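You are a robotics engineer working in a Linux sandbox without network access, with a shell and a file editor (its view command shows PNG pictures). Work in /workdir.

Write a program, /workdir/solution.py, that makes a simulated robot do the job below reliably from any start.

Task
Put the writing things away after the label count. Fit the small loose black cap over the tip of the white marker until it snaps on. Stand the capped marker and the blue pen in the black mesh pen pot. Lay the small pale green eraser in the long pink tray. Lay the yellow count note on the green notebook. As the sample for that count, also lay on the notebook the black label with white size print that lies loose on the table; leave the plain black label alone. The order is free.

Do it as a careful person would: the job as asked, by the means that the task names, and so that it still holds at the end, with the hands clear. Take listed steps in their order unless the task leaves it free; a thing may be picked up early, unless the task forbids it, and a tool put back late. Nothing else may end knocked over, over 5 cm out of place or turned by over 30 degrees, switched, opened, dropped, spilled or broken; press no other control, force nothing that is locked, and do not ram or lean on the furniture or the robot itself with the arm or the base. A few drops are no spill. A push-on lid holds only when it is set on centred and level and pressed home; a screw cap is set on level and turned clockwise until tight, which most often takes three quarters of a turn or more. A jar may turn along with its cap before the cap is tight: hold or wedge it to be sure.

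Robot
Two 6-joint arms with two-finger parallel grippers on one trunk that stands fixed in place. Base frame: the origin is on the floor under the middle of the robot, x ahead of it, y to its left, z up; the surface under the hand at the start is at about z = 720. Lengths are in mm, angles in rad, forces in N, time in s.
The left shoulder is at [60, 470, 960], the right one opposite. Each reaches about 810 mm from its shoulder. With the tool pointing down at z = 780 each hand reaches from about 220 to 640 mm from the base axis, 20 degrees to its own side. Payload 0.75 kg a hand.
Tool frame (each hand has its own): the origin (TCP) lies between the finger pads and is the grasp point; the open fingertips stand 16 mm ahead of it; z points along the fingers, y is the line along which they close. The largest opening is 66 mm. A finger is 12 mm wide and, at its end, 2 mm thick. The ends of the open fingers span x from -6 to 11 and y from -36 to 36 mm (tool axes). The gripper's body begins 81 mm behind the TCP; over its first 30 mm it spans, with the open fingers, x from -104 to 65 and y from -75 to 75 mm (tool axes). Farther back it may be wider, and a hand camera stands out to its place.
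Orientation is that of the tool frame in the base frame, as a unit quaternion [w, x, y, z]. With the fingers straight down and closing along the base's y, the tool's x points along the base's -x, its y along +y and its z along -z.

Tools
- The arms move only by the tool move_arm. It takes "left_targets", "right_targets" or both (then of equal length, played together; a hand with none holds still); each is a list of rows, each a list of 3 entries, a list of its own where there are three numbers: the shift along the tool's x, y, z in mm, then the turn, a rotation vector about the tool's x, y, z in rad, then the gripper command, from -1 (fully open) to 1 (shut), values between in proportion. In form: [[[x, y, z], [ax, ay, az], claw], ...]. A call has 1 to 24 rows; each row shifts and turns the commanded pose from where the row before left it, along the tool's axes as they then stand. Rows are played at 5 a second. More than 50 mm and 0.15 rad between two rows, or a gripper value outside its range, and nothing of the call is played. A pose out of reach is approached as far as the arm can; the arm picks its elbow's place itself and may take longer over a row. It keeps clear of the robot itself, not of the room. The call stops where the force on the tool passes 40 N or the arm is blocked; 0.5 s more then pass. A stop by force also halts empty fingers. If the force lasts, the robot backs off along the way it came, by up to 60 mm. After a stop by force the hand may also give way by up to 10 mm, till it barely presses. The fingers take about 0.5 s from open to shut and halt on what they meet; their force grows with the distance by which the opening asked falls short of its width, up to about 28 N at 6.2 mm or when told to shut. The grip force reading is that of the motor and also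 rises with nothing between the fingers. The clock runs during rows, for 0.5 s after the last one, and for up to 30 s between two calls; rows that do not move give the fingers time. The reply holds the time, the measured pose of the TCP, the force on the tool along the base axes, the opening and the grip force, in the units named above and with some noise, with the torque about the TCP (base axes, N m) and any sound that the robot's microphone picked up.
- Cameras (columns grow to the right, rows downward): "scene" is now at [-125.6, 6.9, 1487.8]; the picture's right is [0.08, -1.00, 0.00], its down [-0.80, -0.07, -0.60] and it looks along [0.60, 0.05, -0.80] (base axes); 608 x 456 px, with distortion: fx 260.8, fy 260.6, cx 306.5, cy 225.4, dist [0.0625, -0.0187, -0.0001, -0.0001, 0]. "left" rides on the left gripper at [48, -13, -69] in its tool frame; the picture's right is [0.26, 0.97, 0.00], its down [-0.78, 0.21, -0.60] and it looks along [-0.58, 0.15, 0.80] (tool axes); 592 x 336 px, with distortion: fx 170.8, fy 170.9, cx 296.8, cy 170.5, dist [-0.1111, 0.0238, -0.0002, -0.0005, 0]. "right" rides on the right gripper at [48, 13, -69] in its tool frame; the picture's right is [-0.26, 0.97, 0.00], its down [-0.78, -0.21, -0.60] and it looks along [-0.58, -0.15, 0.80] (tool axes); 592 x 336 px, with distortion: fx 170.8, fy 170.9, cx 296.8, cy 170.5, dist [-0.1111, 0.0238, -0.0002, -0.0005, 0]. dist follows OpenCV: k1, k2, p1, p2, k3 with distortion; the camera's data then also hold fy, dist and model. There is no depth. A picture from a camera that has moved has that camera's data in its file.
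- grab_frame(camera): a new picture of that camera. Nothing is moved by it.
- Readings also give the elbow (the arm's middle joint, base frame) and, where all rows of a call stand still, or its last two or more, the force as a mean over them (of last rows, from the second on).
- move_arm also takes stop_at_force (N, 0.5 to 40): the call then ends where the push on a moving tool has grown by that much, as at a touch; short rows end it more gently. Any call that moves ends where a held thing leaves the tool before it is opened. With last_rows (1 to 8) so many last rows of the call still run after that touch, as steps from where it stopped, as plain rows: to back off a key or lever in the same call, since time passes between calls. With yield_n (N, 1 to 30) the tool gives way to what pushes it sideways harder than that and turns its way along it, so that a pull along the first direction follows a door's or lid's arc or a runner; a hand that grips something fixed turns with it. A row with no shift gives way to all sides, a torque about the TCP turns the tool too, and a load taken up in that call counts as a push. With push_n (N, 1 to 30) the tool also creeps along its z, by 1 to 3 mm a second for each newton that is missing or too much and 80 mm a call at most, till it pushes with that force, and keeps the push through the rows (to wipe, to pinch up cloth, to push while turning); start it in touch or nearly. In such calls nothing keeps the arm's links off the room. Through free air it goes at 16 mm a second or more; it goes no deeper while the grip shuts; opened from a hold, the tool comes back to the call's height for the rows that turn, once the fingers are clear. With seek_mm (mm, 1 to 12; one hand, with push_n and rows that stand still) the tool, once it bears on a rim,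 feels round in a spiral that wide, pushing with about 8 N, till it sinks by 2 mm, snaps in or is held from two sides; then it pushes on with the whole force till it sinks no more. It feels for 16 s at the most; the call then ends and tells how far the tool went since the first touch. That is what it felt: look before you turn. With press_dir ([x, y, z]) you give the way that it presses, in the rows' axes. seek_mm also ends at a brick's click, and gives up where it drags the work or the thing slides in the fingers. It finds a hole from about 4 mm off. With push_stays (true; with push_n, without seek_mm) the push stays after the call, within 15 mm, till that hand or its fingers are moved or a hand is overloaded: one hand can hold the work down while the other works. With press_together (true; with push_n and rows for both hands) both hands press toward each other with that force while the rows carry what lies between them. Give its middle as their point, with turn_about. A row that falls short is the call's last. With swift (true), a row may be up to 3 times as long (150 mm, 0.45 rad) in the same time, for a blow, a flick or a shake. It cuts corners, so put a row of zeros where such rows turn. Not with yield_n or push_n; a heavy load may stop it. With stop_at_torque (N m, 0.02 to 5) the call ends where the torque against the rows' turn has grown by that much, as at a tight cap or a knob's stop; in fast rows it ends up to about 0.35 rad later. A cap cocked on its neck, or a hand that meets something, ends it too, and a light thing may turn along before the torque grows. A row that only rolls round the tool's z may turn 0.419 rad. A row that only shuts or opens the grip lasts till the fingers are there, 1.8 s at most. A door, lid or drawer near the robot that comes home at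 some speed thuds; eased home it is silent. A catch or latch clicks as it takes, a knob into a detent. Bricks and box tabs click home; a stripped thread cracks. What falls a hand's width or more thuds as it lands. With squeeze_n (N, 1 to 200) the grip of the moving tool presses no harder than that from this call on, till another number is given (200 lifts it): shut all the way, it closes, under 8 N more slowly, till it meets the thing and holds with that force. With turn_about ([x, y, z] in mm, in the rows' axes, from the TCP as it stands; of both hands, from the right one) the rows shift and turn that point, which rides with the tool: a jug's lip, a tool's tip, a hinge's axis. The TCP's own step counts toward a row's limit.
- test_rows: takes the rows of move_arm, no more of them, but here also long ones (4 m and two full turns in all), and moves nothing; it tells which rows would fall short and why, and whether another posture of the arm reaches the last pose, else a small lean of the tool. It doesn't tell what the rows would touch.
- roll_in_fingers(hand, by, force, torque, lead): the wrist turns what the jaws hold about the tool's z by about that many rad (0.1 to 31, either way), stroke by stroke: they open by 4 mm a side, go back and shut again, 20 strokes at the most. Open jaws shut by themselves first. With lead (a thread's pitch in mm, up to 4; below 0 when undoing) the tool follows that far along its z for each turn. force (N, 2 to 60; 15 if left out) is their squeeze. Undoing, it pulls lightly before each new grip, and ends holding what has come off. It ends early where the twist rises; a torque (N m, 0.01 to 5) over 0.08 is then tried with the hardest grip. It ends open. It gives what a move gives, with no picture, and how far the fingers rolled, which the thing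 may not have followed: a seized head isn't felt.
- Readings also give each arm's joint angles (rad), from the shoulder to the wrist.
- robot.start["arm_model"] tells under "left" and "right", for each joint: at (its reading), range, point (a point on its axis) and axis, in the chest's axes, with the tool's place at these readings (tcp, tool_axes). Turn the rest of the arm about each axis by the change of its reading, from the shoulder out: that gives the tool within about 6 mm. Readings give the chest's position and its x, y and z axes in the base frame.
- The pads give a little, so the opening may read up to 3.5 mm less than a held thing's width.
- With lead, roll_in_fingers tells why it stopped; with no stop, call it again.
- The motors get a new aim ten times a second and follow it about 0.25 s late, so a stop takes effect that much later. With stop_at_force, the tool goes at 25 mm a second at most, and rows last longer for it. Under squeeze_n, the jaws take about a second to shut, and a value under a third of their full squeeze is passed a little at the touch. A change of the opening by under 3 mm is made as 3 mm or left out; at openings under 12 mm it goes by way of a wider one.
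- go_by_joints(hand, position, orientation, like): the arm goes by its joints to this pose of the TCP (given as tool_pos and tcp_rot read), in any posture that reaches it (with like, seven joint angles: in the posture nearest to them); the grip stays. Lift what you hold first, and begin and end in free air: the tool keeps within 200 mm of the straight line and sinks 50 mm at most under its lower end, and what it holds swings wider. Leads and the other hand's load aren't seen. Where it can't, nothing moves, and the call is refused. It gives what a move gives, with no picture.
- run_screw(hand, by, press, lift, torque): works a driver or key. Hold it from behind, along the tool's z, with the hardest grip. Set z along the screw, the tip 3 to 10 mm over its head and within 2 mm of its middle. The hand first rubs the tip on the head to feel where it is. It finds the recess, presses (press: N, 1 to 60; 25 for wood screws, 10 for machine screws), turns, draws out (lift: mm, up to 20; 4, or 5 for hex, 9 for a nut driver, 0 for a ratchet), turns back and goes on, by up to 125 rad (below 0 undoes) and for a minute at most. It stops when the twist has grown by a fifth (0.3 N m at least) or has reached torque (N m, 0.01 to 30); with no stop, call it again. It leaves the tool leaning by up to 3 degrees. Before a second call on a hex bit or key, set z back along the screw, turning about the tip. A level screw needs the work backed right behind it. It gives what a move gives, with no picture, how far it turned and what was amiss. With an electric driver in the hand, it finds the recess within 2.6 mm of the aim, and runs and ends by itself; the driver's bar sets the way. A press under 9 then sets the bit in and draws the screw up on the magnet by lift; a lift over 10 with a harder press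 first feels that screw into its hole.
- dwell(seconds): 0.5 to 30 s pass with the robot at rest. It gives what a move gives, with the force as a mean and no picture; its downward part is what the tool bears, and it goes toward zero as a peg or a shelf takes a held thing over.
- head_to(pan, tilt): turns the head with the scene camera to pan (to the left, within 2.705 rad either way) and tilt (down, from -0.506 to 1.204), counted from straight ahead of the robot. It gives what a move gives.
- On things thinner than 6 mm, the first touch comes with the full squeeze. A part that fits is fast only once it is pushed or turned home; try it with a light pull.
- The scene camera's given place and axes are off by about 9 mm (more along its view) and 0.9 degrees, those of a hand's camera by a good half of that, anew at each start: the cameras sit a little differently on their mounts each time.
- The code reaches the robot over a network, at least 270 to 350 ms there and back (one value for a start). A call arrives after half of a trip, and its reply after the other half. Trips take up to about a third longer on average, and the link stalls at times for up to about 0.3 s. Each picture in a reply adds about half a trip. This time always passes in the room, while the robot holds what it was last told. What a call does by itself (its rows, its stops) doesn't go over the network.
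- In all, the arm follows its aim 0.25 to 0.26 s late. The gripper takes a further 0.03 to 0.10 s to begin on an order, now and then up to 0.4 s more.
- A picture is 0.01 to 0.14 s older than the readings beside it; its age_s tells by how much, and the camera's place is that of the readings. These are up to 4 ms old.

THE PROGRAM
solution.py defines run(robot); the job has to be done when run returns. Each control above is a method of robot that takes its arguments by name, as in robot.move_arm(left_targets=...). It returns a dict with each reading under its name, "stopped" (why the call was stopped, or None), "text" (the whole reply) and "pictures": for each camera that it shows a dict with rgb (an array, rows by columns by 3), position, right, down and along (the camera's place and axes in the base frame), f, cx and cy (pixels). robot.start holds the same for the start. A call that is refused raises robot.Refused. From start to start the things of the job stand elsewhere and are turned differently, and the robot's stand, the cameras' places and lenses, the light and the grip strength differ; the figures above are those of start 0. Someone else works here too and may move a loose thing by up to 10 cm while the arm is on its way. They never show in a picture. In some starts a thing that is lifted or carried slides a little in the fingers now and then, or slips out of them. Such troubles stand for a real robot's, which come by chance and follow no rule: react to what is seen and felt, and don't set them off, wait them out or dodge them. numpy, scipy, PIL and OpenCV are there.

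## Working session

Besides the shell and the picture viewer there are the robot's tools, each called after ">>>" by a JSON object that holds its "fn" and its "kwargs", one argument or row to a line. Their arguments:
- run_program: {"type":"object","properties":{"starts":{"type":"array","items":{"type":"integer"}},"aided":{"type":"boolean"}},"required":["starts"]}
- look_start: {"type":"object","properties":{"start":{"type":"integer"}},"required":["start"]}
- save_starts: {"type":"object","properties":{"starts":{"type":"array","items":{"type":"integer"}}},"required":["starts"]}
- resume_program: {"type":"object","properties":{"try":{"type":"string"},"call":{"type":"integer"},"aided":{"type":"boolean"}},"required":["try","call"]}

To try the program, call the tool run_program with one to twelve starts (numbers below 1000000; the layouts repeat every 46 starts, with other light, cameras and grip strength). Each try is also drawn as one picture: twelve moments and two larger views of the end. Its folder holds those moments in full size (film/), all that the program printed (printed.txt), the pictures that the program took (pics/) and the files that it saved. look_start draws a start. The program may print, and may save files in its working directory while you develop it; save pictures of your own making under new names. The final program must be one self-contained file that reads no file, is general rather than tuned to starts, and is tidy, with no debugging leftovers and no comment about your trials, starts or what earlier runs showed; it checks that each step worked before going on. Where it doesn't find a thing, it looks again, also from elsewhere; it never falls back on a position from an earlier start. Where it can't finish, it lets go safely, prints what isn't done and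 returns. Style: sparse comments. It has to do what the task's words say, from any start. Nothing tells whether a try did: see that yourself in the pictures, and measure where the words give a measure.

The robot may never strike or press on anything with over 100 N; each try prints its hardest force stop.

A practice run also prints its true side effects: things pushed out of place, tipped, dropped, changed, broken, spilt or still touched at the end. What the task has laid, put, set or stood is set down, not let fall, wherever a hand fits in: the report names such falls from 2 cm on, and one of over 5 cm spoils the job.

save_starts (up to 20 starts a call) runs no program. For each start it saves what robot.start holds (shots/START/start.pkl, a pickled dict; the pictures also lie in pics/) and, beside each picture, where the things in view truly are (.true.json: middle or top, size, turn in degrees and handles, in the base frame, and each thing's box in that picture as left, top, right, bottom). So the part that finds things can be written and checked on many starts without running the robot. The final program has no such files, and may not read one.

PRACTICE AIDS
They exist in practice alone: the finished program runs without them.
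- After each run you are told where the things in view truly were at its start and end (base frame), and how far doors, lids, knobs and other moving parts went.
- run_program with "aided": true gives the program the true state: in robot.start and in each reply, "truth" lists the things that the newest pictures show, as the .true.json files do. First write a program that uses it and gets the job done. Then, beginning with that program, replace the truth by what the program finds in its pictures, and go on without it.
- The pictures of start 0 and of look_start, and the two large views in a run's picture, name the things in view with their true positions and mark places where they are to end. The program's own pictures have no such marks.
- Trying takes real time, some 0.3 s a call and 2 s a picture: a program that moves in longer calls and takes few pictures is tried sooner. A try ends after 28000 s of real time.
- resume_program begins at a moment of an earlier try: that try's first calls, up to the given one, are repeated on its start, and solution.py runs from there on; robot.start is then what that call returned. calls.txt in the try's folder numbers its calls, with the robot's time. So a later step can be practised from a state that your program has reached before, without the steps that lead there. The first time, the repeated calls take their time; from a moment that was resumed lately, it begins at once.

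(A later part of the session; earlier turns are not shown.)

View /workdir/runs/025_start57/film.png

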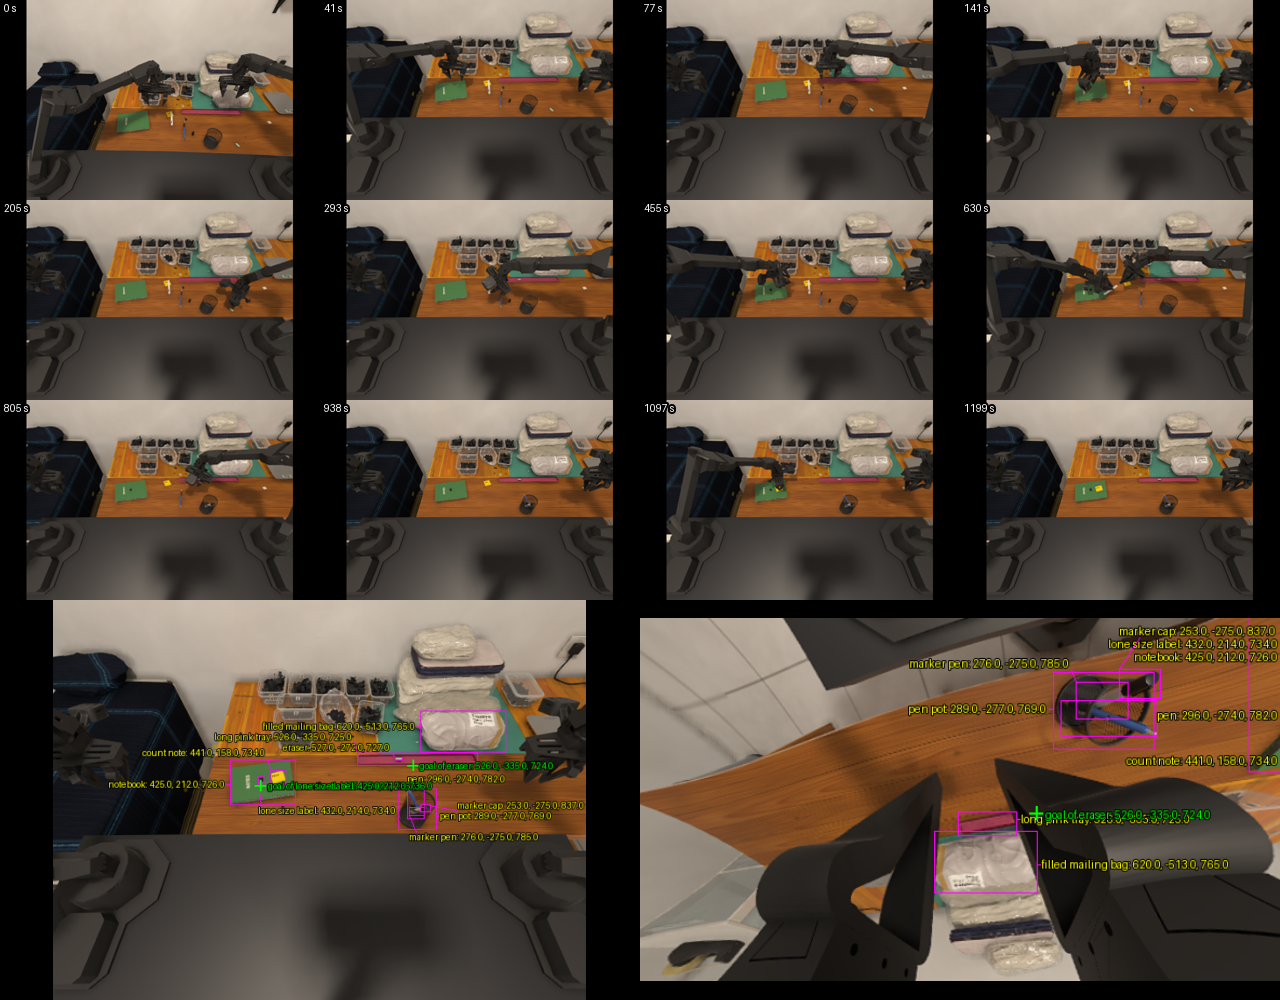

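```bash
cd /workdir; wc -l src/*.py; ls dev runs | head -120
```

```text
  196 src/p1_geo.py
  305 src/p2_arm.py
  165 src/p3_calib.py
  213 src/p4_things.py
  249 src/p5_desk.py
  698 src/p6_jobs.py
 1826 total
dev:
004_start0.poses
004_start2.poses
005_start0.cal
005_start1.cal
005_start11.cal
005_start16.cal
005_start4.cal
005_start9.cal
ba0.py
base0.py
base1.py
cal1.py
common.py
dbg.py
ed.py
ev.py
f0.txt
f1.txt
fake.py
fing0.py
fit0.py
fr.py
fr2.py
full.py
geo.py
last.py
last.sh
mk.py
mont.py
off.py
replay.py
t.py
trace.py
v
x.py

runs:
003_start0
004_start0
004_start2
005_start0
005_start1
005_start11
005_start16
005_start4
005_start9
006_start0
007_start0
008_start0
009_start0
010_start0
011_start0
012_start1
013_start11
013_start16
013_start4
013_start9
014_start0
014_start1
015_start1
015_start9
016_start1
016_start16
016_start9
017_start11
018_start11
019_start2
019_start20
019_start38
019_start7
020_start0
020_start9
021_start15
021_start23
021_start26
021_start36
021_start38
021_start4
022_start0
022_start1
022_start9
023_start0
023_start1
023_start11
023_start9
024_start0
024_start1
024_start11
024_start16
024_start4
024_start9
025_start53
025_start54
025_start57
025_start58
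025_start59
025_start62
025_start67
025_start75
```

```bash
cd /workdir; cat src/p6_jobs.py
```

```text
# ---------------------------------------------------------------- the jobs

JOBS = ("eraser", "label", "capped marker", "pen", "note")
SHEETS = {"note": 41.0, "label": 25.0}  # the opening that bows each just enough to hold it
PICK_WIDTH = {"note": 52, "label": 33, "eraser": 32, "pen": 26, "marker": 30, "capped marker": 30, "cap": 34}
ROUND = np.radians(np.arange(0, 360, 30))
SEAT = 54.5  # the middle of the fitted cap, along the marker


class Tidy(Desk):
    """The steps of the job."""

    def __init__(self, robot):
        super().__init__(robot)
        self.done, self.capped, self.printed = set(), False, False
        self.rested, self.nipped, self.sweeps = {}, {kind: [] for kind in SHEETS}, 0

    # -------- taking stock

    def take_stock(self, views=None):
        """Find everything afresh, and note what is where it belongs."""
        views = views or self.sweep()
        before = {kind: thing for kind, thing in self.things.items() if kind not in self.done}
        self.things, self.done = {}, set()
        for kind in FIXTURES:
            self.note(kind, self.find(kind, views, upright=kind == "pot") or before.get(kind))
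        loose = {}
        for kind in ["pen", "note", "eraser", "label"] + (["capped marker"] if self.capped else ["marker", "cap"]):
            if all(not arm.load or arm.load.kind != kind for arm in self.arms):
                loose[kind], placed = self.loose(kind, views), self.put_away(kind, views)
                if placed and (not loose[kind] or placed.merit > loose[kind].merit - 0.1):
                    del loose[kind]
                    self.things[kind] = placed
                    self.done.add(kind)
        for kind in sorted(filter(loose.get, loose), key=lambda kind: -loose[kind].merit):
            taken = any(norm(thing.p - loose[kind].p) < 25 for thing in self.things.values())
            self.note(kind, self.loose(kind, views) if taken else loose[kind])
        self.things = {**before, **self.things}

    def note(self, kind, thing):
        if thing:
            self.things[kind] = thing

    def sweep(self):
        self.sweeps += 1
        for arm in self.arms:
            self.park(arm)
        views = [self.look()]
        for arm in self.arms:
            for place in SURVEY:
                with contextlib.suppress(Blocked):
                    self.visit(arm, np.add(place, (0, 0, 45 if arm.load else 30, (0, 20, -20)[self.sweeps % 3], 0, 0)))
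                    views.append(self.look(arm))
            self.park(arm)
        return views

    def loose(self, kind, views):
        found = [self.find(kind, views)]
        if kind == "cap":
            found.append(self.find(kind, views, upright=True))
        if not any(found) and "notebook" in self.things:
            found.append(self.on_notebook(kind, views))
        return max(filter(None, found), key=lambda thing: thing.merit + 0.1 * thing.axis[2], default=None)

    def put_away(self, kind, views):
        """The thing, if the views show it where it belongs."""
        if kind in ("pen", "capped marker") and "pot" in self.things:
            return self.in_pot(kind, views)
        if kind == "eraser" and "tray" in self.things:
            tray = self.things["tray"]
            thing = self.find(kind, views, around(tray.p, 215), TABLE + 4, ignore=["tray"])
            return thing if thing and np.all(abs((thing.p - tray.p) @ tray.R)[:2] < tray.high[:2] - 7) else None
        if kind in SHEETS and "notebook" in self.things:
            return self.on_notebook(kind, views, Thing(kind, Z).high[0])

    def on_notebook(self, kind, views, margin=0.0):
        book = self.things["notebook"]
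        thing = self.find(kind, views, around(book.p, 125), book.bottom + 13, ignore=["notebook"])
        return thing if thing and np.all(abs((thing.p - book.p) @ book.R)[:2] < book.high[:2] - margin) else None

    def in_pot(self, kind, views):
        """The stick, if its colour shows along a line from the pot's floor to its rim."""
        pot, model = self.things["pot"], Thing(kind, Z)
        colour, part = model.parts[0]
        places = np.linspace(part[:, 0].min() + 8, part[:, 0].max() - 3, 16) - model.low[0]
        rng, best = np.random.default_rng(0), np.zeros((1, 4))
        for spread in (25, 10, 5, 2.5, 1):
            ends = (best[rng.integers(len(best), size=3000)] + rng.normal(0, spread, (3000, 4))).reshape(-1, 2, 2)
            ends /= np.maximum(np.linalg.norm(ends, axis=-1, keepdims=True) / 34, 1)
            feet = at_height(pot.p, TABLE + 4) + np.c_[ends[:, 0], np.zeros(3000)]
            axes = np.c_[ends[:, 1] - ends[:, 0], np.full(3000, 94)]
            axes /= np.linalg.norm(axes, axis=1)[:, None]
            score = top_view(views, feet[:, None] + places[:, None] * axes[:, None], [colour]).mean(1)
            best = ends.reshape(-1, 4)[np.argsort(-score)[:10]]
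        k = score.argmax()
        thing = model.at(feet[k] - model.low[0] * axes[k], frame(axes[k], X))
        thing.match = thing.score = float(score[k])
        return thing if score[k] > 0.3 else None

    def need(self, *kinds):
        for kind in kinds:
            if kind not in self.things:
                raise Trouble(f"the {kind} wasn't found")
        return self.things[kinds[0]]

    def confirm(self, kind, arm):
        del self.things[kind]
        thing = self.put_away(kind, [self.look(arm)])
        if not thing:
            raise Trouble(f"the {kind} isn't seen where it was put")
        self.things[kind] = thing
        self.done.add(kind)

    # -------- picking up and setting down

    def holding(self, arm):
        """A sheet can't be felt, so it counts as held till it has been set down."""
        return arm.load.kind in SHEETS or 4.5 < arm.width < 27

    def pick(self, arm, kind, grips):
        width = PICK_WIDTH[kind]
        self.choose(arm, grips(self.need(kind)), width, [kind], alone=True)
        self.make_way(arm)
        for _ in range(3):
            if self.grasp(arm, kind, *self.approach(arm, kind, grips, width)):
                return
            log("missed", kind)
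            self.doubt += 1
        raise Trouble(f"the {kind} wasn't gripped")

    def grasp(self, arm, kind, p, R):
        """Close on a thing and lift it. Tells whether it came along."""
        self.lower(arm, p, R)
        if kind in SHEETS:
            self.touch_down(arm, p, R)
            self.nip(arm, SHEETS[kind] - 1.5 * min(len(self.nipped[kind]), 3))
            self.nipped[kind].append(R[:, 1])
        else:
            arm.fingers(0)
        thing = self.things.pop(kind)
        self.rested[kind] = thing.R
        arm.hold(thing)
        if kind not in SHEETS:  # the fingers have centred it and turned it square
            load = arm.load
            turn = turn_onto(load.axis, load.axis * ([1, 0, 1] if abs(load.axis[1]) < 0.7 else [0, 1, 0]))
            arm.load = load.at(turn @ load.p * [1, 0, 1], turn @ load.R)
        arm.lift_off()
        if kind == "note":  # it arches upward and can take a little more; the label would sag
            self.nip(arm, SHEETS[kind] - 2.5)
        above = p + (46 if kind in SHEETS else 30) * Z
        why = arm.line(above, R, step=10) and arm.line(above, R, step=10)
        if self.between_fingers(arm) if kind in SHEETS else self.holding(arm):
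            self.check(arm, why)
            return True
        self.check(arm, arm.line(p + 5 * Z, R, step=10))
        self.things[kind], arm.load = thing, None
        arm.fingers(PICK_WIDTH[kind], steps=3)
        arm.resync()
        arm.line(p + 30 * Z, R)
        return False

    def nip(self, arm, opening):
        """Close to an opening and stay there; the gripper would make up an overshoot by a step of 3 mm."""
        for _ in range(2):
            if arm.width > opening + 2:
                arm.fingers(opening, steps=2 if arm.width > opening + 6 else 1)
        arm.opening = min(opening, arm.width)

    def between_fingers(self, arm):
        p, R = arm.pose()
        view = arm.look()
        view.clear[:] = 1
        zone = p + corners((-7, -4, -1), (-3, 0, 3), (0, -3, -6))[None] @ R.T
        share = top_view([view], zone, [arm.load.colour]).mean()
        log("share", share)
        return share > 0.2

    def touch_down(self, arm, p, R):
        """Rest both fingertips on the table; one that hovers by half a millimetre would miss a sheet's edge."""
        arm.settle(2.0, roll=0.005)
        arm.press(-7 * Z)
        for _ in range(5):
            roll = arm.pose()[1][2, 1]
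            log("roll", np.degrees(roll), arm.pose()[0] - p)
            if abs(roll) * arm.width < 0.2:
                break
            R = R @ rot(0.8 * roll * X)
            arm.line(p, R, push=-7 * Z)

    def make_way(self, arm):
        self.park(self.other(arm))

    def release_width(self, arm):
        return 2 * arm.load.high[0] + 8 if arm.load.kind in SHEETS else min(arm.width + 11, OPEN)

    def set_down(self, arm, targets, onto=None, rise=35.0):
        """Carry the load to the best of some targets, look at what it goes onto, and let it go there."""
        def options():
            for cost, target in targets():
                p, R = arm.pose_for(target)
                yield cost + 6 * np.arccos(-R[2, 2]), p, R

        kind, width = arm.load.kind, self.release_width(arm)
        for _ in range(5):
            p, R = self.choose(arm, options(), width, [onto], [rise * Z])
            self.travel(arm, p + rise * Z, R)
            if onto:
                old, load, views = self.things[onto], arm.load, [self.look(arm)]
                if not self.holding(arm):
                    raise Trouble(f"the {kind} slipped out")
                moved = self.refind(onto, views)
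                if onto == "pot":
                    self.sight_load(arm, views)
                if moved > (25 if onto == "notebook" else 8):
                    continue
                p, R = arm.pose_for(load.at(p + R @ load.p + self.things[onto].p - old.p, R @ load.R))
            if onto == "pot":
                self.check(arm, arm.line(p + 104 * Z, R, step=12))
                arm.settle(1.5)
            self.check(arm, arm.line(p + 9 * Z, R, step=14))
            if onto != "pot" or self.things[onto].fit([self.look(arm)]).match > 0.33:
                break
            self.check(arm, arm.line(p + rise * Z, R, step=14))
        else:
            raise Trouble(f"the {onto} keeps moving")
        arm.settle(1.5, tries=2)
        self.check(arm, arm.line(p, R, step=4, push=0 * Z))
        self.things[kind], arm.load = arm.held(), None
        arm.fingers(width, steps=3)
        arm.lift_off()
        arm.line(p + 55 * Z, R, step=14)

    def sight_load(self, arm, views):
        """See how the load really sits in the fingers; it may have slid or swung."""
        load, views = arm.load, [view.within(*view.hands[arm]) for view in views]
        grip = load.along((-4 * Z - load.p) @ load.axis)
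        freedom = [np.r_[shift, 0, 0, 0] for shift in np.diag((3.0, 0.4, 3.0))]
        freedom += [np.r_[np.cross(turn, load.p - grip), turn] for turn in np.diag((0.025, 0.12, 0.025))]

        def best(turns, slides):
            guesses = [load.at(grip + rot(turn * Y) @ (load.along(slide) - grip), rot(turn * Y) @ load.R)
                       for turn in turns for slide in slides]
            return max((guess.fit(views, np.array(freedom), (9, 6, 4, 2.5)) for guess in guesses),
                       key=lambda fit: fit.match - 0.15 * norm(fit.axis - load.axis) - 0.002 * norm(fit.p - load.p))

        fit = best((0, -0.15, 0.15), (0,))
        if fit.match < 0.6:
            fit = best(np.linspace(-1.2, 1.2, 13), (0, -10, 10))
        if fit.match < 0.3:
            raise Trouble(f"the {load.kind} isn't seen in the fingers")
        arm.load = fit
        return fit.match

    def spots(self, step=20):
        return grid(max(self.near + 60, 240), self.back - 40, -330, 330, step).reshape(-1, 3)

    def gap(self, points, ignore=()):
        """Room on the table around these points."""
        return np.min([thing.distance(points + 2 * Z) for thing in self.obstacles(ignore)], 0)

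    def lay_down(self, arm, for_arm=None, tilts=(0,)):
        """Set the load on a free part of the table, within easy reach of an arm."""
        kind, for_arm = arm.load.kind, for_arm or arm
        spots = self.spots()

        def targets():
            for turn, tilt in itertools.product(ROUND, tilts):
                thing = arm.load.at(np.zeros(3), rot(turn * Z) @ self.rested[kind] @ rot(-tilt * Y))
                ends = np.linspace(-1, 1, 7)[:, None, None] * thing.high[0] * level(thing.axis)
                gaps = self.gap(spots + ends).min(0)
                far = np.linalg.norm(spots - at_height(for_arm.shoulder, TABLE), axis=1)
                costs = 8 * ramp(gaps, 50, 15) + 0.15 * np.maximum(far - 530, 0) + 5 * ramp(spots[:, 0], 300, 240)
                costs += 0.005 * np.linalg.norm(spots - arm.pose()[0], axis=1) + 1 - np.cos(turn) + 40 * tilt
                height = (4 if kind in SHEETS else 0.5) - thing.bottom
                for k in np.flatnonzero(gaps > 12):
                    yield costs[k], thing.at(spots[k] + height * Z)

        self.set_down(arm, targets)
        thing = self.things[kind]
        model = resting(kind, upright=thing.upright)
        self.things[kind] = model.at(at_height(thing.p, model.p[2]), rot(bearing(thing.axis) * Z) @ model.R)

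    def cross_grips(self, thing, places=(0,), pitches=range(-40, 41, 10), rolls=(0, 8, -8, 15, -15),
                    skews=range(-30, 31, 15)):
        """Grips across a lying thing. A skew grip turns it as the fingers shut, which needs room."""
        others = [other for other in self.things.values() if other.kind not in (thing.kind, *SHEETS)]
        for place, skew in itertools.product(places, np.radians(skews)):
            p = at_height(thing.along(place), thing.bottom + max(1.7, thing.high[2] - 4.2))
            shaft = p + np.linspace(thing.low[0] - place, thing.high[0] - place, 9)[:, None] * (rot(skew * Z) @ thing.axis)
            if not skew or all(other.distance(shaft).min() > 12 for other in others):
                for cost, p, R in leaning_grips(p, rot(skew * Z) @ thing.R[:, 1], pitches, rolls):
                    yield cost + 0.08 * abs(place) + 20 * abs(skew), p, R

    def any_grips(self, thing):
        if thing.kind == "cap":
            yield from self.cap_grips(thing)
        elif thing.kind == "eraser":
            yield from self.cross_grips(thing)
            for cost, p, R in self.cross_grips(thing.at(thing.p, rot(np.pi / 2 * Z) @ thing.R)):
                yield cost + 6, p, R
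        else:
            yield from self.cross_grips(thing, np.linspace(-0.45, 0.45, 5) * thing.high[0])

    def fetch(self, arm, kind, grips):
        """Pick a thing up; if that is too awkward, one hand first moves it to a better place."""
        for _ in range(2):
            with contextlib.suppress(Blocked):
                return self.pick(arm, kind, grips)
< truncated lines 309-370 >
...hes(sheet):
            for yaw, lean in itertools.product(ROUND, (0, 10, 20, 30, -10, -20, -30)):
                p, closing = at_height(sheet.p, TABLE + 2.5), rot(yaw * Z) @ sheet.axis
                for cost, p, R in leaning_grips(p, closing, [lean], both_ways=False):
                    yield cost + abs(np.sin(yaw)), p, R

        goals = self.spots()
        goals = goals[np.linalg.norm(goals - sheet.p, axis=1) < 260]
        ways = np.linspace(at_height(sheet.p, TABLE), goals, 20)[3:]
        goals = goals[self.gap(ways, [kind]).min(0) > min(size + 8, self.gap(sheet.p, [kind]) - 2)]
        now = awkward(sheet.p)
        ranked = sorted((awkward(p) + 0.08 * norm(p - sheet.p), k) for k, p in enumerate(goals))
        arms = sorted(self.arms, key=lambda arm: norm(sheet.p - arm.shoulder))
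        for (cost, k), arm in itertools.product(ranked[:12] + ranked[12::5], arms):
            shift = level(goals[k] - sheet.p)
            if cost > now - 8:
                break
            try:
                self.choose(arm, touches(sheet), width, [kind], (42 * Z, shift), alone=True)
            except Blocked:
                continue
            self.make_way(arm)
            p, R = self.approach(arm, kind, touches, width, via=[shift])
            if norm(self.things[kind].p - sheet.p) < 10:
                self.lower(arm, p, R)
                arm.press(-7 * Z)
                self.check(arm, arm.line(p + shift - Z, R, step=9, push=-7 * Z))
                self.things[kind] = self.things[kind].at(self.things[kind].p + level(arm.pose()[0] - p))
                arm.lift_off()
                arm.line(p + shift + 42 * Z, R)
                self.refind(kind, [self.look(arm)])
            return
        raise Blocked(f"there is no way to slide the {kind}")

    def sheet(self, kind):
        def targets():
            book, load = self.things["notebook"], self.left.load
            for x, y in itertools.product(np.arange(-36, 37, 18), np.arange(-60, 61, 20)):
                p = at_height(book.p + book.R @ [x, y, 0], book.bottom + 13 + 5)
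                apart = self.gap(p, [kind, "notebook"]) - load.high[0]
                for turn in ROUND:
                    yield (0.02 * np.hypot(x, y) + 20 * ramp(apart, 30, 0) + 1 - np.cos(turn),
                           load.at(p, rot(turn * Z) @ self.rested[kind]))

        sheet = self.need(kind, "notebook")
        if self.gap(sheet.p, ["notebook", *SHEETS]) < sheet.high[1] - 3:
            raise Blocked(f"something lies on the {kind}")
        for _ in range(5):
            with contextlib.suppress(Blocked):
                self.pick(self.left, kind, self.bow_grips)
                break
            self.slide(kind)
        else:
            raise Trouble(f"the {kind} didn't slide")
        self.set_down(self.left, targets, "notebook")
        self.confirm(kind, self.left)
        self.printed = False

    # -------- marker and pen

    def offering_grips(self, stick):
        """Grips that leave the stick's front end free and in sight of the hand's camera."""
        for back in (46, 52):
            for cost, p, R in self.cross_grips(stick, [stick.high[0] - back], (0, 10, -10, 20, -20), (0, 8, -8), [0]):
                if R[:, 0] @ stick.axis > 0 and R[:, 2] @ stick.axis > -0.25:
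                    yield cost + 0.2 * (back - 46) - 4 * R[:, 2] @ stick.axis, p, R

    def cap_grips(self, cap):
        if abs(cap.axis[2]) < 0.9:
            yield from self.cross_grips(cap, pitches=(0, 10, -10, 20, -20))
            return
        for yaw, pitch, roll in itertools.product(ROUND, (0, 8, -8, 16, -16, 24, -24), (0, 6, -6)):
            for cost, p, R in leaning_grips(cap.p, heading(yaw), [pitch], [roll], both_ways=False):
                yield cost + 5 * np.cos(yaw) ** 2, cap.p + 1.5 * Z, R

    def right_poses(self, place):
        """Poses of the right hand with its load on the axis of the left hand's stick."""
        stick, across = self.left.held(), self.left.pose()[1][:, 2]
        for roll in np.r_[ROUND, ROUND + 0.26]:
            p, R = self.right.pose_for(self.right.load.at(stick.along(place), stick.R @ rot(roll * X)))
            if R[2, 2] < -0.45:
                yield 5 * (1 - abs(R[:, 1] @ across)) + 2 * R[2, 2], p, R

    def meet(self, place, width):
        """Hold the stick out, and bring the right hand's load onto its axis short of a place."""
        left, right = self.arms
        if abs(right.load.axis[2]) > 0.7:
            axes = [rot(turn * Z) @ unit([0, -1, up]) for turn in (0, 0.4, -0.4) for up in (1.0, 1.4)]
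        else:
            axes = [rot(turn * Z) @ unit([way, 0, 0.1]) for turn in (0, 0.3, -0.3) for way in (1, -1)]
        x = (self.near + self.back) / 2 - 20
        places = list(itertools.product(((0, 20, 855), (0, 70, 885), (40, 20, 900), (-30, -20, 930)), axes))
        if self.doubt:
            self.dice.shuffle(places)
        for (dx, y, z), axis in places:
            end = np.array([max(x, 320) + dx, y, z])
            options = []
            for roll in np.r_[ROUND, ROUND + 0.26]:
                p, R = left.pose_for(left.load.at(end - left.load.high[0] * axis, frame(axis, Z) @ rot(roll * X)))
                if R[2, 2] < -0.4:
                    options.append((4 * norm(R[:, 2] - unit([0, -1, -1])), p, R))
            with contextlib.suppress(Blocked):
                self.make_way(left)
                self.travel(left, *self.choose(left, options, OPEN * 0.6, via=[-20 * axis]))
                left.settle(2.0, tries=1)
                self.sight_load(left, [self.look(left)])
                axis = left.held().axis
                p, R = self.choose(right, self.right_poses(place), width, via=[80 * axis], bare=True)
                self.travel(right, p + 80 * axis, R)
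                return
        raise Blocked("the hands find no place to meet")

    def line_up(self, place, step=12.0, **options):
        """Put the right hand's load on the stick's axis at a place, keeping its roll."""
        stick, load = self.left.held(), self.right.held(self.right.goal)
        p, R = self.right.pose_for(load.at(stick.along(place), turn_onto(load.axis, stick.axis) @ load.R))
        self.check(self.right, self.right.line(p, R, step=step, **options))
        self.left.take(self.right.reply)

    def apart(self):
        """Where the right hand's load is: along the stick, and off its axis."""
        stick, load = self.left.held(), self.right.held()
        offset = stick.R.T @ (load.along(load.low[0]) - stick.p)
        return offset[0] - load.low[0], norm(offset[1:])

    def look_between(self):
        """Both hands' pictures of the front end of the left hand's stick."""
        stick = self.left.held()
        return [self.look(arm, stick.along(stick.high[0])) for arm in self.arms]

    def press_together(self, force, neutral):
        rows = {}
        for arm, aim, sign in zip(self.arms, neutral, (1, -1)):
            aims = list(np.linspace(arm.aim, aim + arm.leaning(sign * force, aim), 4)[[1, 2, 3, 3]])
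            rows[arm.side + "_targets"], arm.aim = arm.rows(aims, [arm.opening] * 4), aims[-1]
        reply = self.robot.move_arm(**rows)
        for arm in self.arms:
            arm.take(reply)
            if reply["stopped"]:
                arm.aim, arm.adrift = arm.q.copy(), True
            arm.resync()
        self.check(self.right, reply["stopped"])

    def aim_cap(self):
        """Bring the cap's mouth before the marker's tip, by sight."""
        for k, place in enumerate(SEAT + np.array([48, 35, 34, 34, 34])):
            self.line_up(place, step=8)
            self.right.settle(0.7, slack=self.left.held().axis)
            views = self.look_between()
            for arm in self.arms:
                if not self.holding(arm):
                    raise Trouble(f"the {arm.load.kind} slipped out")
                self.sight_load(arm, views)
            log("apart", self.apart())
            if k and self.apart()[1] < 1.2:
                break

    def push_cap_home(self):
        """Tells whether the cap snapped on. If not, it is drawn back."""
        left, right = self.arms
        right.snapped, axis = False, left.held().axis
        for place in SEAT + np.arange(29, 0, -3):
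            self.line_up(place, step=3, push=0 * Z if place < SEAT + 15 else None)
            if place > SEAT + 15:
                right.settle(0.8, tries=2, slack=axis)
            log("in", place - SEAT, self.apart()[0] - SEAT, self.apart()[1], right.snapped)
            if right.snapped or self.apart()[0] > place + 10 or self.apart()[1] > 4.5:
                break
        else:
            neutral = [arm.aim.copy() for arm in self.arms]
            for force in range(4, 26, 3):
                depth = self.apart()[0] - SEAT
                if right.snapped or depth < -7 or depth > 8 and force > 8:
                    break
                self.press_together(force * axis, neutral)
                log("push", force, self.apart()[0] - SEAT, self.apart()[1], right.snapped)
            self.press_together(2 * axis, neutral)
        if not right.snapped:
            before = self.apart()[0]
            self.line_up(before + 16, step=3, push=0 * Z)
            if self.apart()[0] - before > 5 and not right.snapped:
                self.line_up(SEAT + 60)
                return False
        return True

    def cap_marker(self):
        left, right = self.arms
        self.need("marker", "cap")
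        self.fetch(left, "marker", self.offering_grips)
        self.fetch(right, "cap", self.any_grips)
        for _ in range(4):
            self.meet(SEAT, right.width)
            self.aim_cap()
            if self.push_cap_home():
                break
            self.doubt += 1
            if abs(right.load.axis[2]) < 0.7:  # it was lying, so either end may be the open one
                right.load = right.load.at(right.load.p, right.load.R @ rot(np.pi * Z))
        else:
            raise Trouble("the cap doesn't snap on")
        self.capped, self.rested["capped marker"] = True, self.rested["marker"]
        left.load = Thing("capped marker", left.load.p, left.load.R)
        if abs(right.load.axis[2]) > 0.9:
            right.hold(left.held())
            self.withdraw(left)
        else:
            self.withdraw(right)

    def withdraw(self, arm):
        """Let go of what the other hand holds too."""
        arm.load = None
        arm.fingers(40)
        arm.resync()
        p, R = arm.pose()
        self.check(arm, arm.line(p - 60 * R[:, 2], R, step=12))

    def hand_over(self):
        """The right hand takes the stick by its front end, in line with the fingers."""
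        left, right = self.arms
        right.load, right.opening = left.load.at((left.load.high[0] - 20) * Z, frame(-Z, X)), 34
        try:
            self.meet(0, 34)
            for place in (44, 30):
                self.line_up(place)
                right.settle(1.0, slack=left.held().axis)
                self.sight_load(left, self.look_between())
            self.line_up(0, step=8)
            right.settle(0.8, slack=left.held().axis)
            right.fingers(0)
            left.take(right.reply)
            if not self.holding(right) or not self.holding(left):
                raise Trouble(f"the {left.load.kind} wasn't handed over")
        except (Trouble, self.robot.Refused):
            self.withdraw(right)
            raise
        right.hold(left.held())
        self.withdraw(left)

    def stick(self, kind):
        left, right = self.arms

        def targets():
            pot, load = self.things["pot"], right.load
            others = [self.things[name] for name in self.done & {"pen", "capped marker"}]
            for way, roll in itertools.product(map(heading, ROUND), ROUND):
                axis = unit(Z + 0.13 * way)
                thing = load.at(at_height(pot.p, TABLE + 3) + 12 * way - load.low[0] * axis, frame(axis, way) @ rot(roll * X))
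                shaft = np.linspace(thing.along(load.low[0]), thing.along(load.high[0]), 8)
                yield sum(30 * ramp(other.distance(shaft).min(), 30, 5) + 5 * way @ unit(level(other.axis))
                          for other in others), thing

        self.need("pot")
        if kind == "capped marker" and not self.capped:
            self.cap_marker()
        if not right.load:
            if not left.load:
                self.fetch(left, kind, self.offering_grips)
            self.hand_over()
        self.sight_load(right, [self.look(arm) for arm in self.arms])
        self.make_way(right)
        self.set_down(right, targets, "pot", rise=150)
        self.confirm(kind, right)

    # -------- the whole job

    def recover(self, tilts=(0,)):
        """Free both hands and bring them clear."""
        for arm in self.arms[::-1]:
            with contextlib.suppress(Trouble, self.robot.Refused):
                arm.resync()
                if arm.load and not self.holding(arm):
                    arm.load = None
                if not arm.load:
                    arm.fingers(max(arm.width, 30))
                if arm.pose()[0][2] < TABLE + 30:
                    arm.lift_off()
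                    arm.line(arm.pose()[0] + 35 * Z)
        for arm in self.arms[::-1]:
            with contextlib.suppress(Trouble, self.robot.Refused):
                if arm.load:
                    self.lay_down(arm, tilts=tilts)

    def left_to_do(self):
        return [job for job in JOBS if job not in self.done]

    def work(self):
        tries = collections.Counter()
        self.take_stock(self.survey())
        while self.left_to_do():
            held = [arm.load.kind if arm.load.kind in JOBS else "capped marker" for arm in self.arms if arm.load]
            job = min(held or self.left_to_do(), key=lambda job: tries[job] // 2)
            if tries[job] >= 10:
                break
            log("job", job)
            self.doubt = min(tries[job], 4)
            tries[job] += 1
            try:
                if job == "eraser":
                    self.eraser()
                elif job in SHEETS:
                    self.sheet(job)
                else:
                    self.stick(job)
            except (Trouble, self.robot.Refused) as trouble:
                print(f"{job}: {trouble}")
                if isinstance(trouble, Blocked):  # another job may make room
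                    tries[job] += 1
                self.recover()
            with contextlib.suppress(Trouble, self.robot.Refused):
                self.take_stock()


def log(*words):
    pass


def run(robot):
    tidy = Tidy(robot)
    try:
        tidy.work()
    except (Trouble, robot.Refused) as trouble:
        print("Stopped:", trouble)
    tidy.recover(tilts=(0, 0.5, 0.8, 1.2))
    for arm in tidy.arms:
        with contextlib.suppress(Trouble, robot.Refused):
            tidy.park(arm)
    print("Not done: " + ", ".join(tidy.left_to_do()) if tidy.left_to_do() else "Everything is put away.")
```

```bash
cd /workdir; sed -n 300,375p src/p6_jobs.py
```

```text
                yield cost + 6, p, R
        else:
            yield from self.cross_grips(thing, np.linspace(-0.45, 0.45, 5) * thing.high[0])

    def fetch(self, arm, kind, grips):
        """Pick a thing up; if that is too awkward, one hand first moves it to a better place."""
        for _ in range(2):
            with contextlib.suppress(Blocked):
                return self.pick(arm, kind, grips)
            thing = self.need(kind)
            for mover in sorted(self.arms, key=lambda arm: norm(thing.p - arm.shoulder)):
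                with contextlib.suppress(Blocked):
                    if not mover.load:
                        self.pick(mover, kind, self.any_grips)
                        break
            else:
                break
            self.lay_down(mover, arm)
        self.pick(arm, kind, grips)

    # -------- eraser

    def eraser(self):
        def targets():
            tray = self.things["tray"]
            rested = self.rested["eraser"]
            for place, turn, tilt in itertools.product(np.arange(-180, 181, 20), ROUND, (0, 0.15, -0.15)):
                R = rot((bearing(tray.axis) - bearing(rested[:, 0]) + turn) * Z) @ rested
                p = at_height(tray.along(place), TABLE + 8.5 + 9 * abs(tilt))
                yield (3 * abs(np.sin(turn)) + 20 * abs(tilt) + 0.003 * norm(p - self.right.pose()[0]),
                       self.right.load.at(p, rot(tilt * tray.axis) @ R))

        self.need("eraser", "tray")
        self.fetch(self.right, "eraser", self.any_grips)
        self.set_down(self.right, targets, "tray")
        self.confirm("eraser", self.right)

    # -------- note and label

    def bow_grips(self, sheet):
        """Grips on two opposite edges. Bowed one way and then the other, paper would crumple."""
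        ways = sheet.R.T[:2 if sheet.kind == "note" else 1]
        if self.nipped[sheet.kind]:
            ways = [max(ways, key=lambda way: abs(way @ self.nipped[sheet.kind][-1]))]
        for way in ways:
            yield from leaning_grips(at_height(sheet.p, sheet.bottom + 2), way, [0])

    def approach(self, arm, kind, *args, **options):
        pose = super().approach(arm, kind, *args, **options)
        if kind == "label" and not self.printed:
            label = self.things.pop(kind)
            face = label.p + grid(-11, 11.5, -4.5, 5, 0.5, 0) @ label.R.T
            blue = self.last_view.sample(face, self.last_view.light)[..., 2]
            self.printed = np.percentile(blue, 97) > 1.35 * np.median(blue)
            if not self.printed:
                self.leave.append(label)
                raise Trouble("this label is the plain one")
            self.things[kind] = label
        return pose

    def slide(self, kind):
        """Slide a sheet with the fingertips toward where the left hand can take it."""
        sheet = self.things[kind]
        size, width = sheet.high[0] + 4, round(sheet.high[0] * 0.8)
        room = self.clearance(self.left, 2 * size, [kind], alone=True)

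        def awkward(p):
            gap = max(room(p, R) for cost, p, R in self.bow_grips(sheet.at(p)) if cost == 0)
            return max(0, norm(level(p - self.left.shoulder)) - 550) + 3 * np.clip(25 - gap, 0, 35)

        def touches(sheet):
            for yaw, lean in itertools.product(ROUND, (0, 10, 20, 30, -10, -20, -30)):
                p, closing = at_height(sheet.p, TABLE + 2.5), rot(yaw * Z) @ sheet.axis
                for cost, p, R in leaning_grips(p, closing, [lean], both_ways=False):
                    yield cost + abs(np.sin(yaw)), p, R
```

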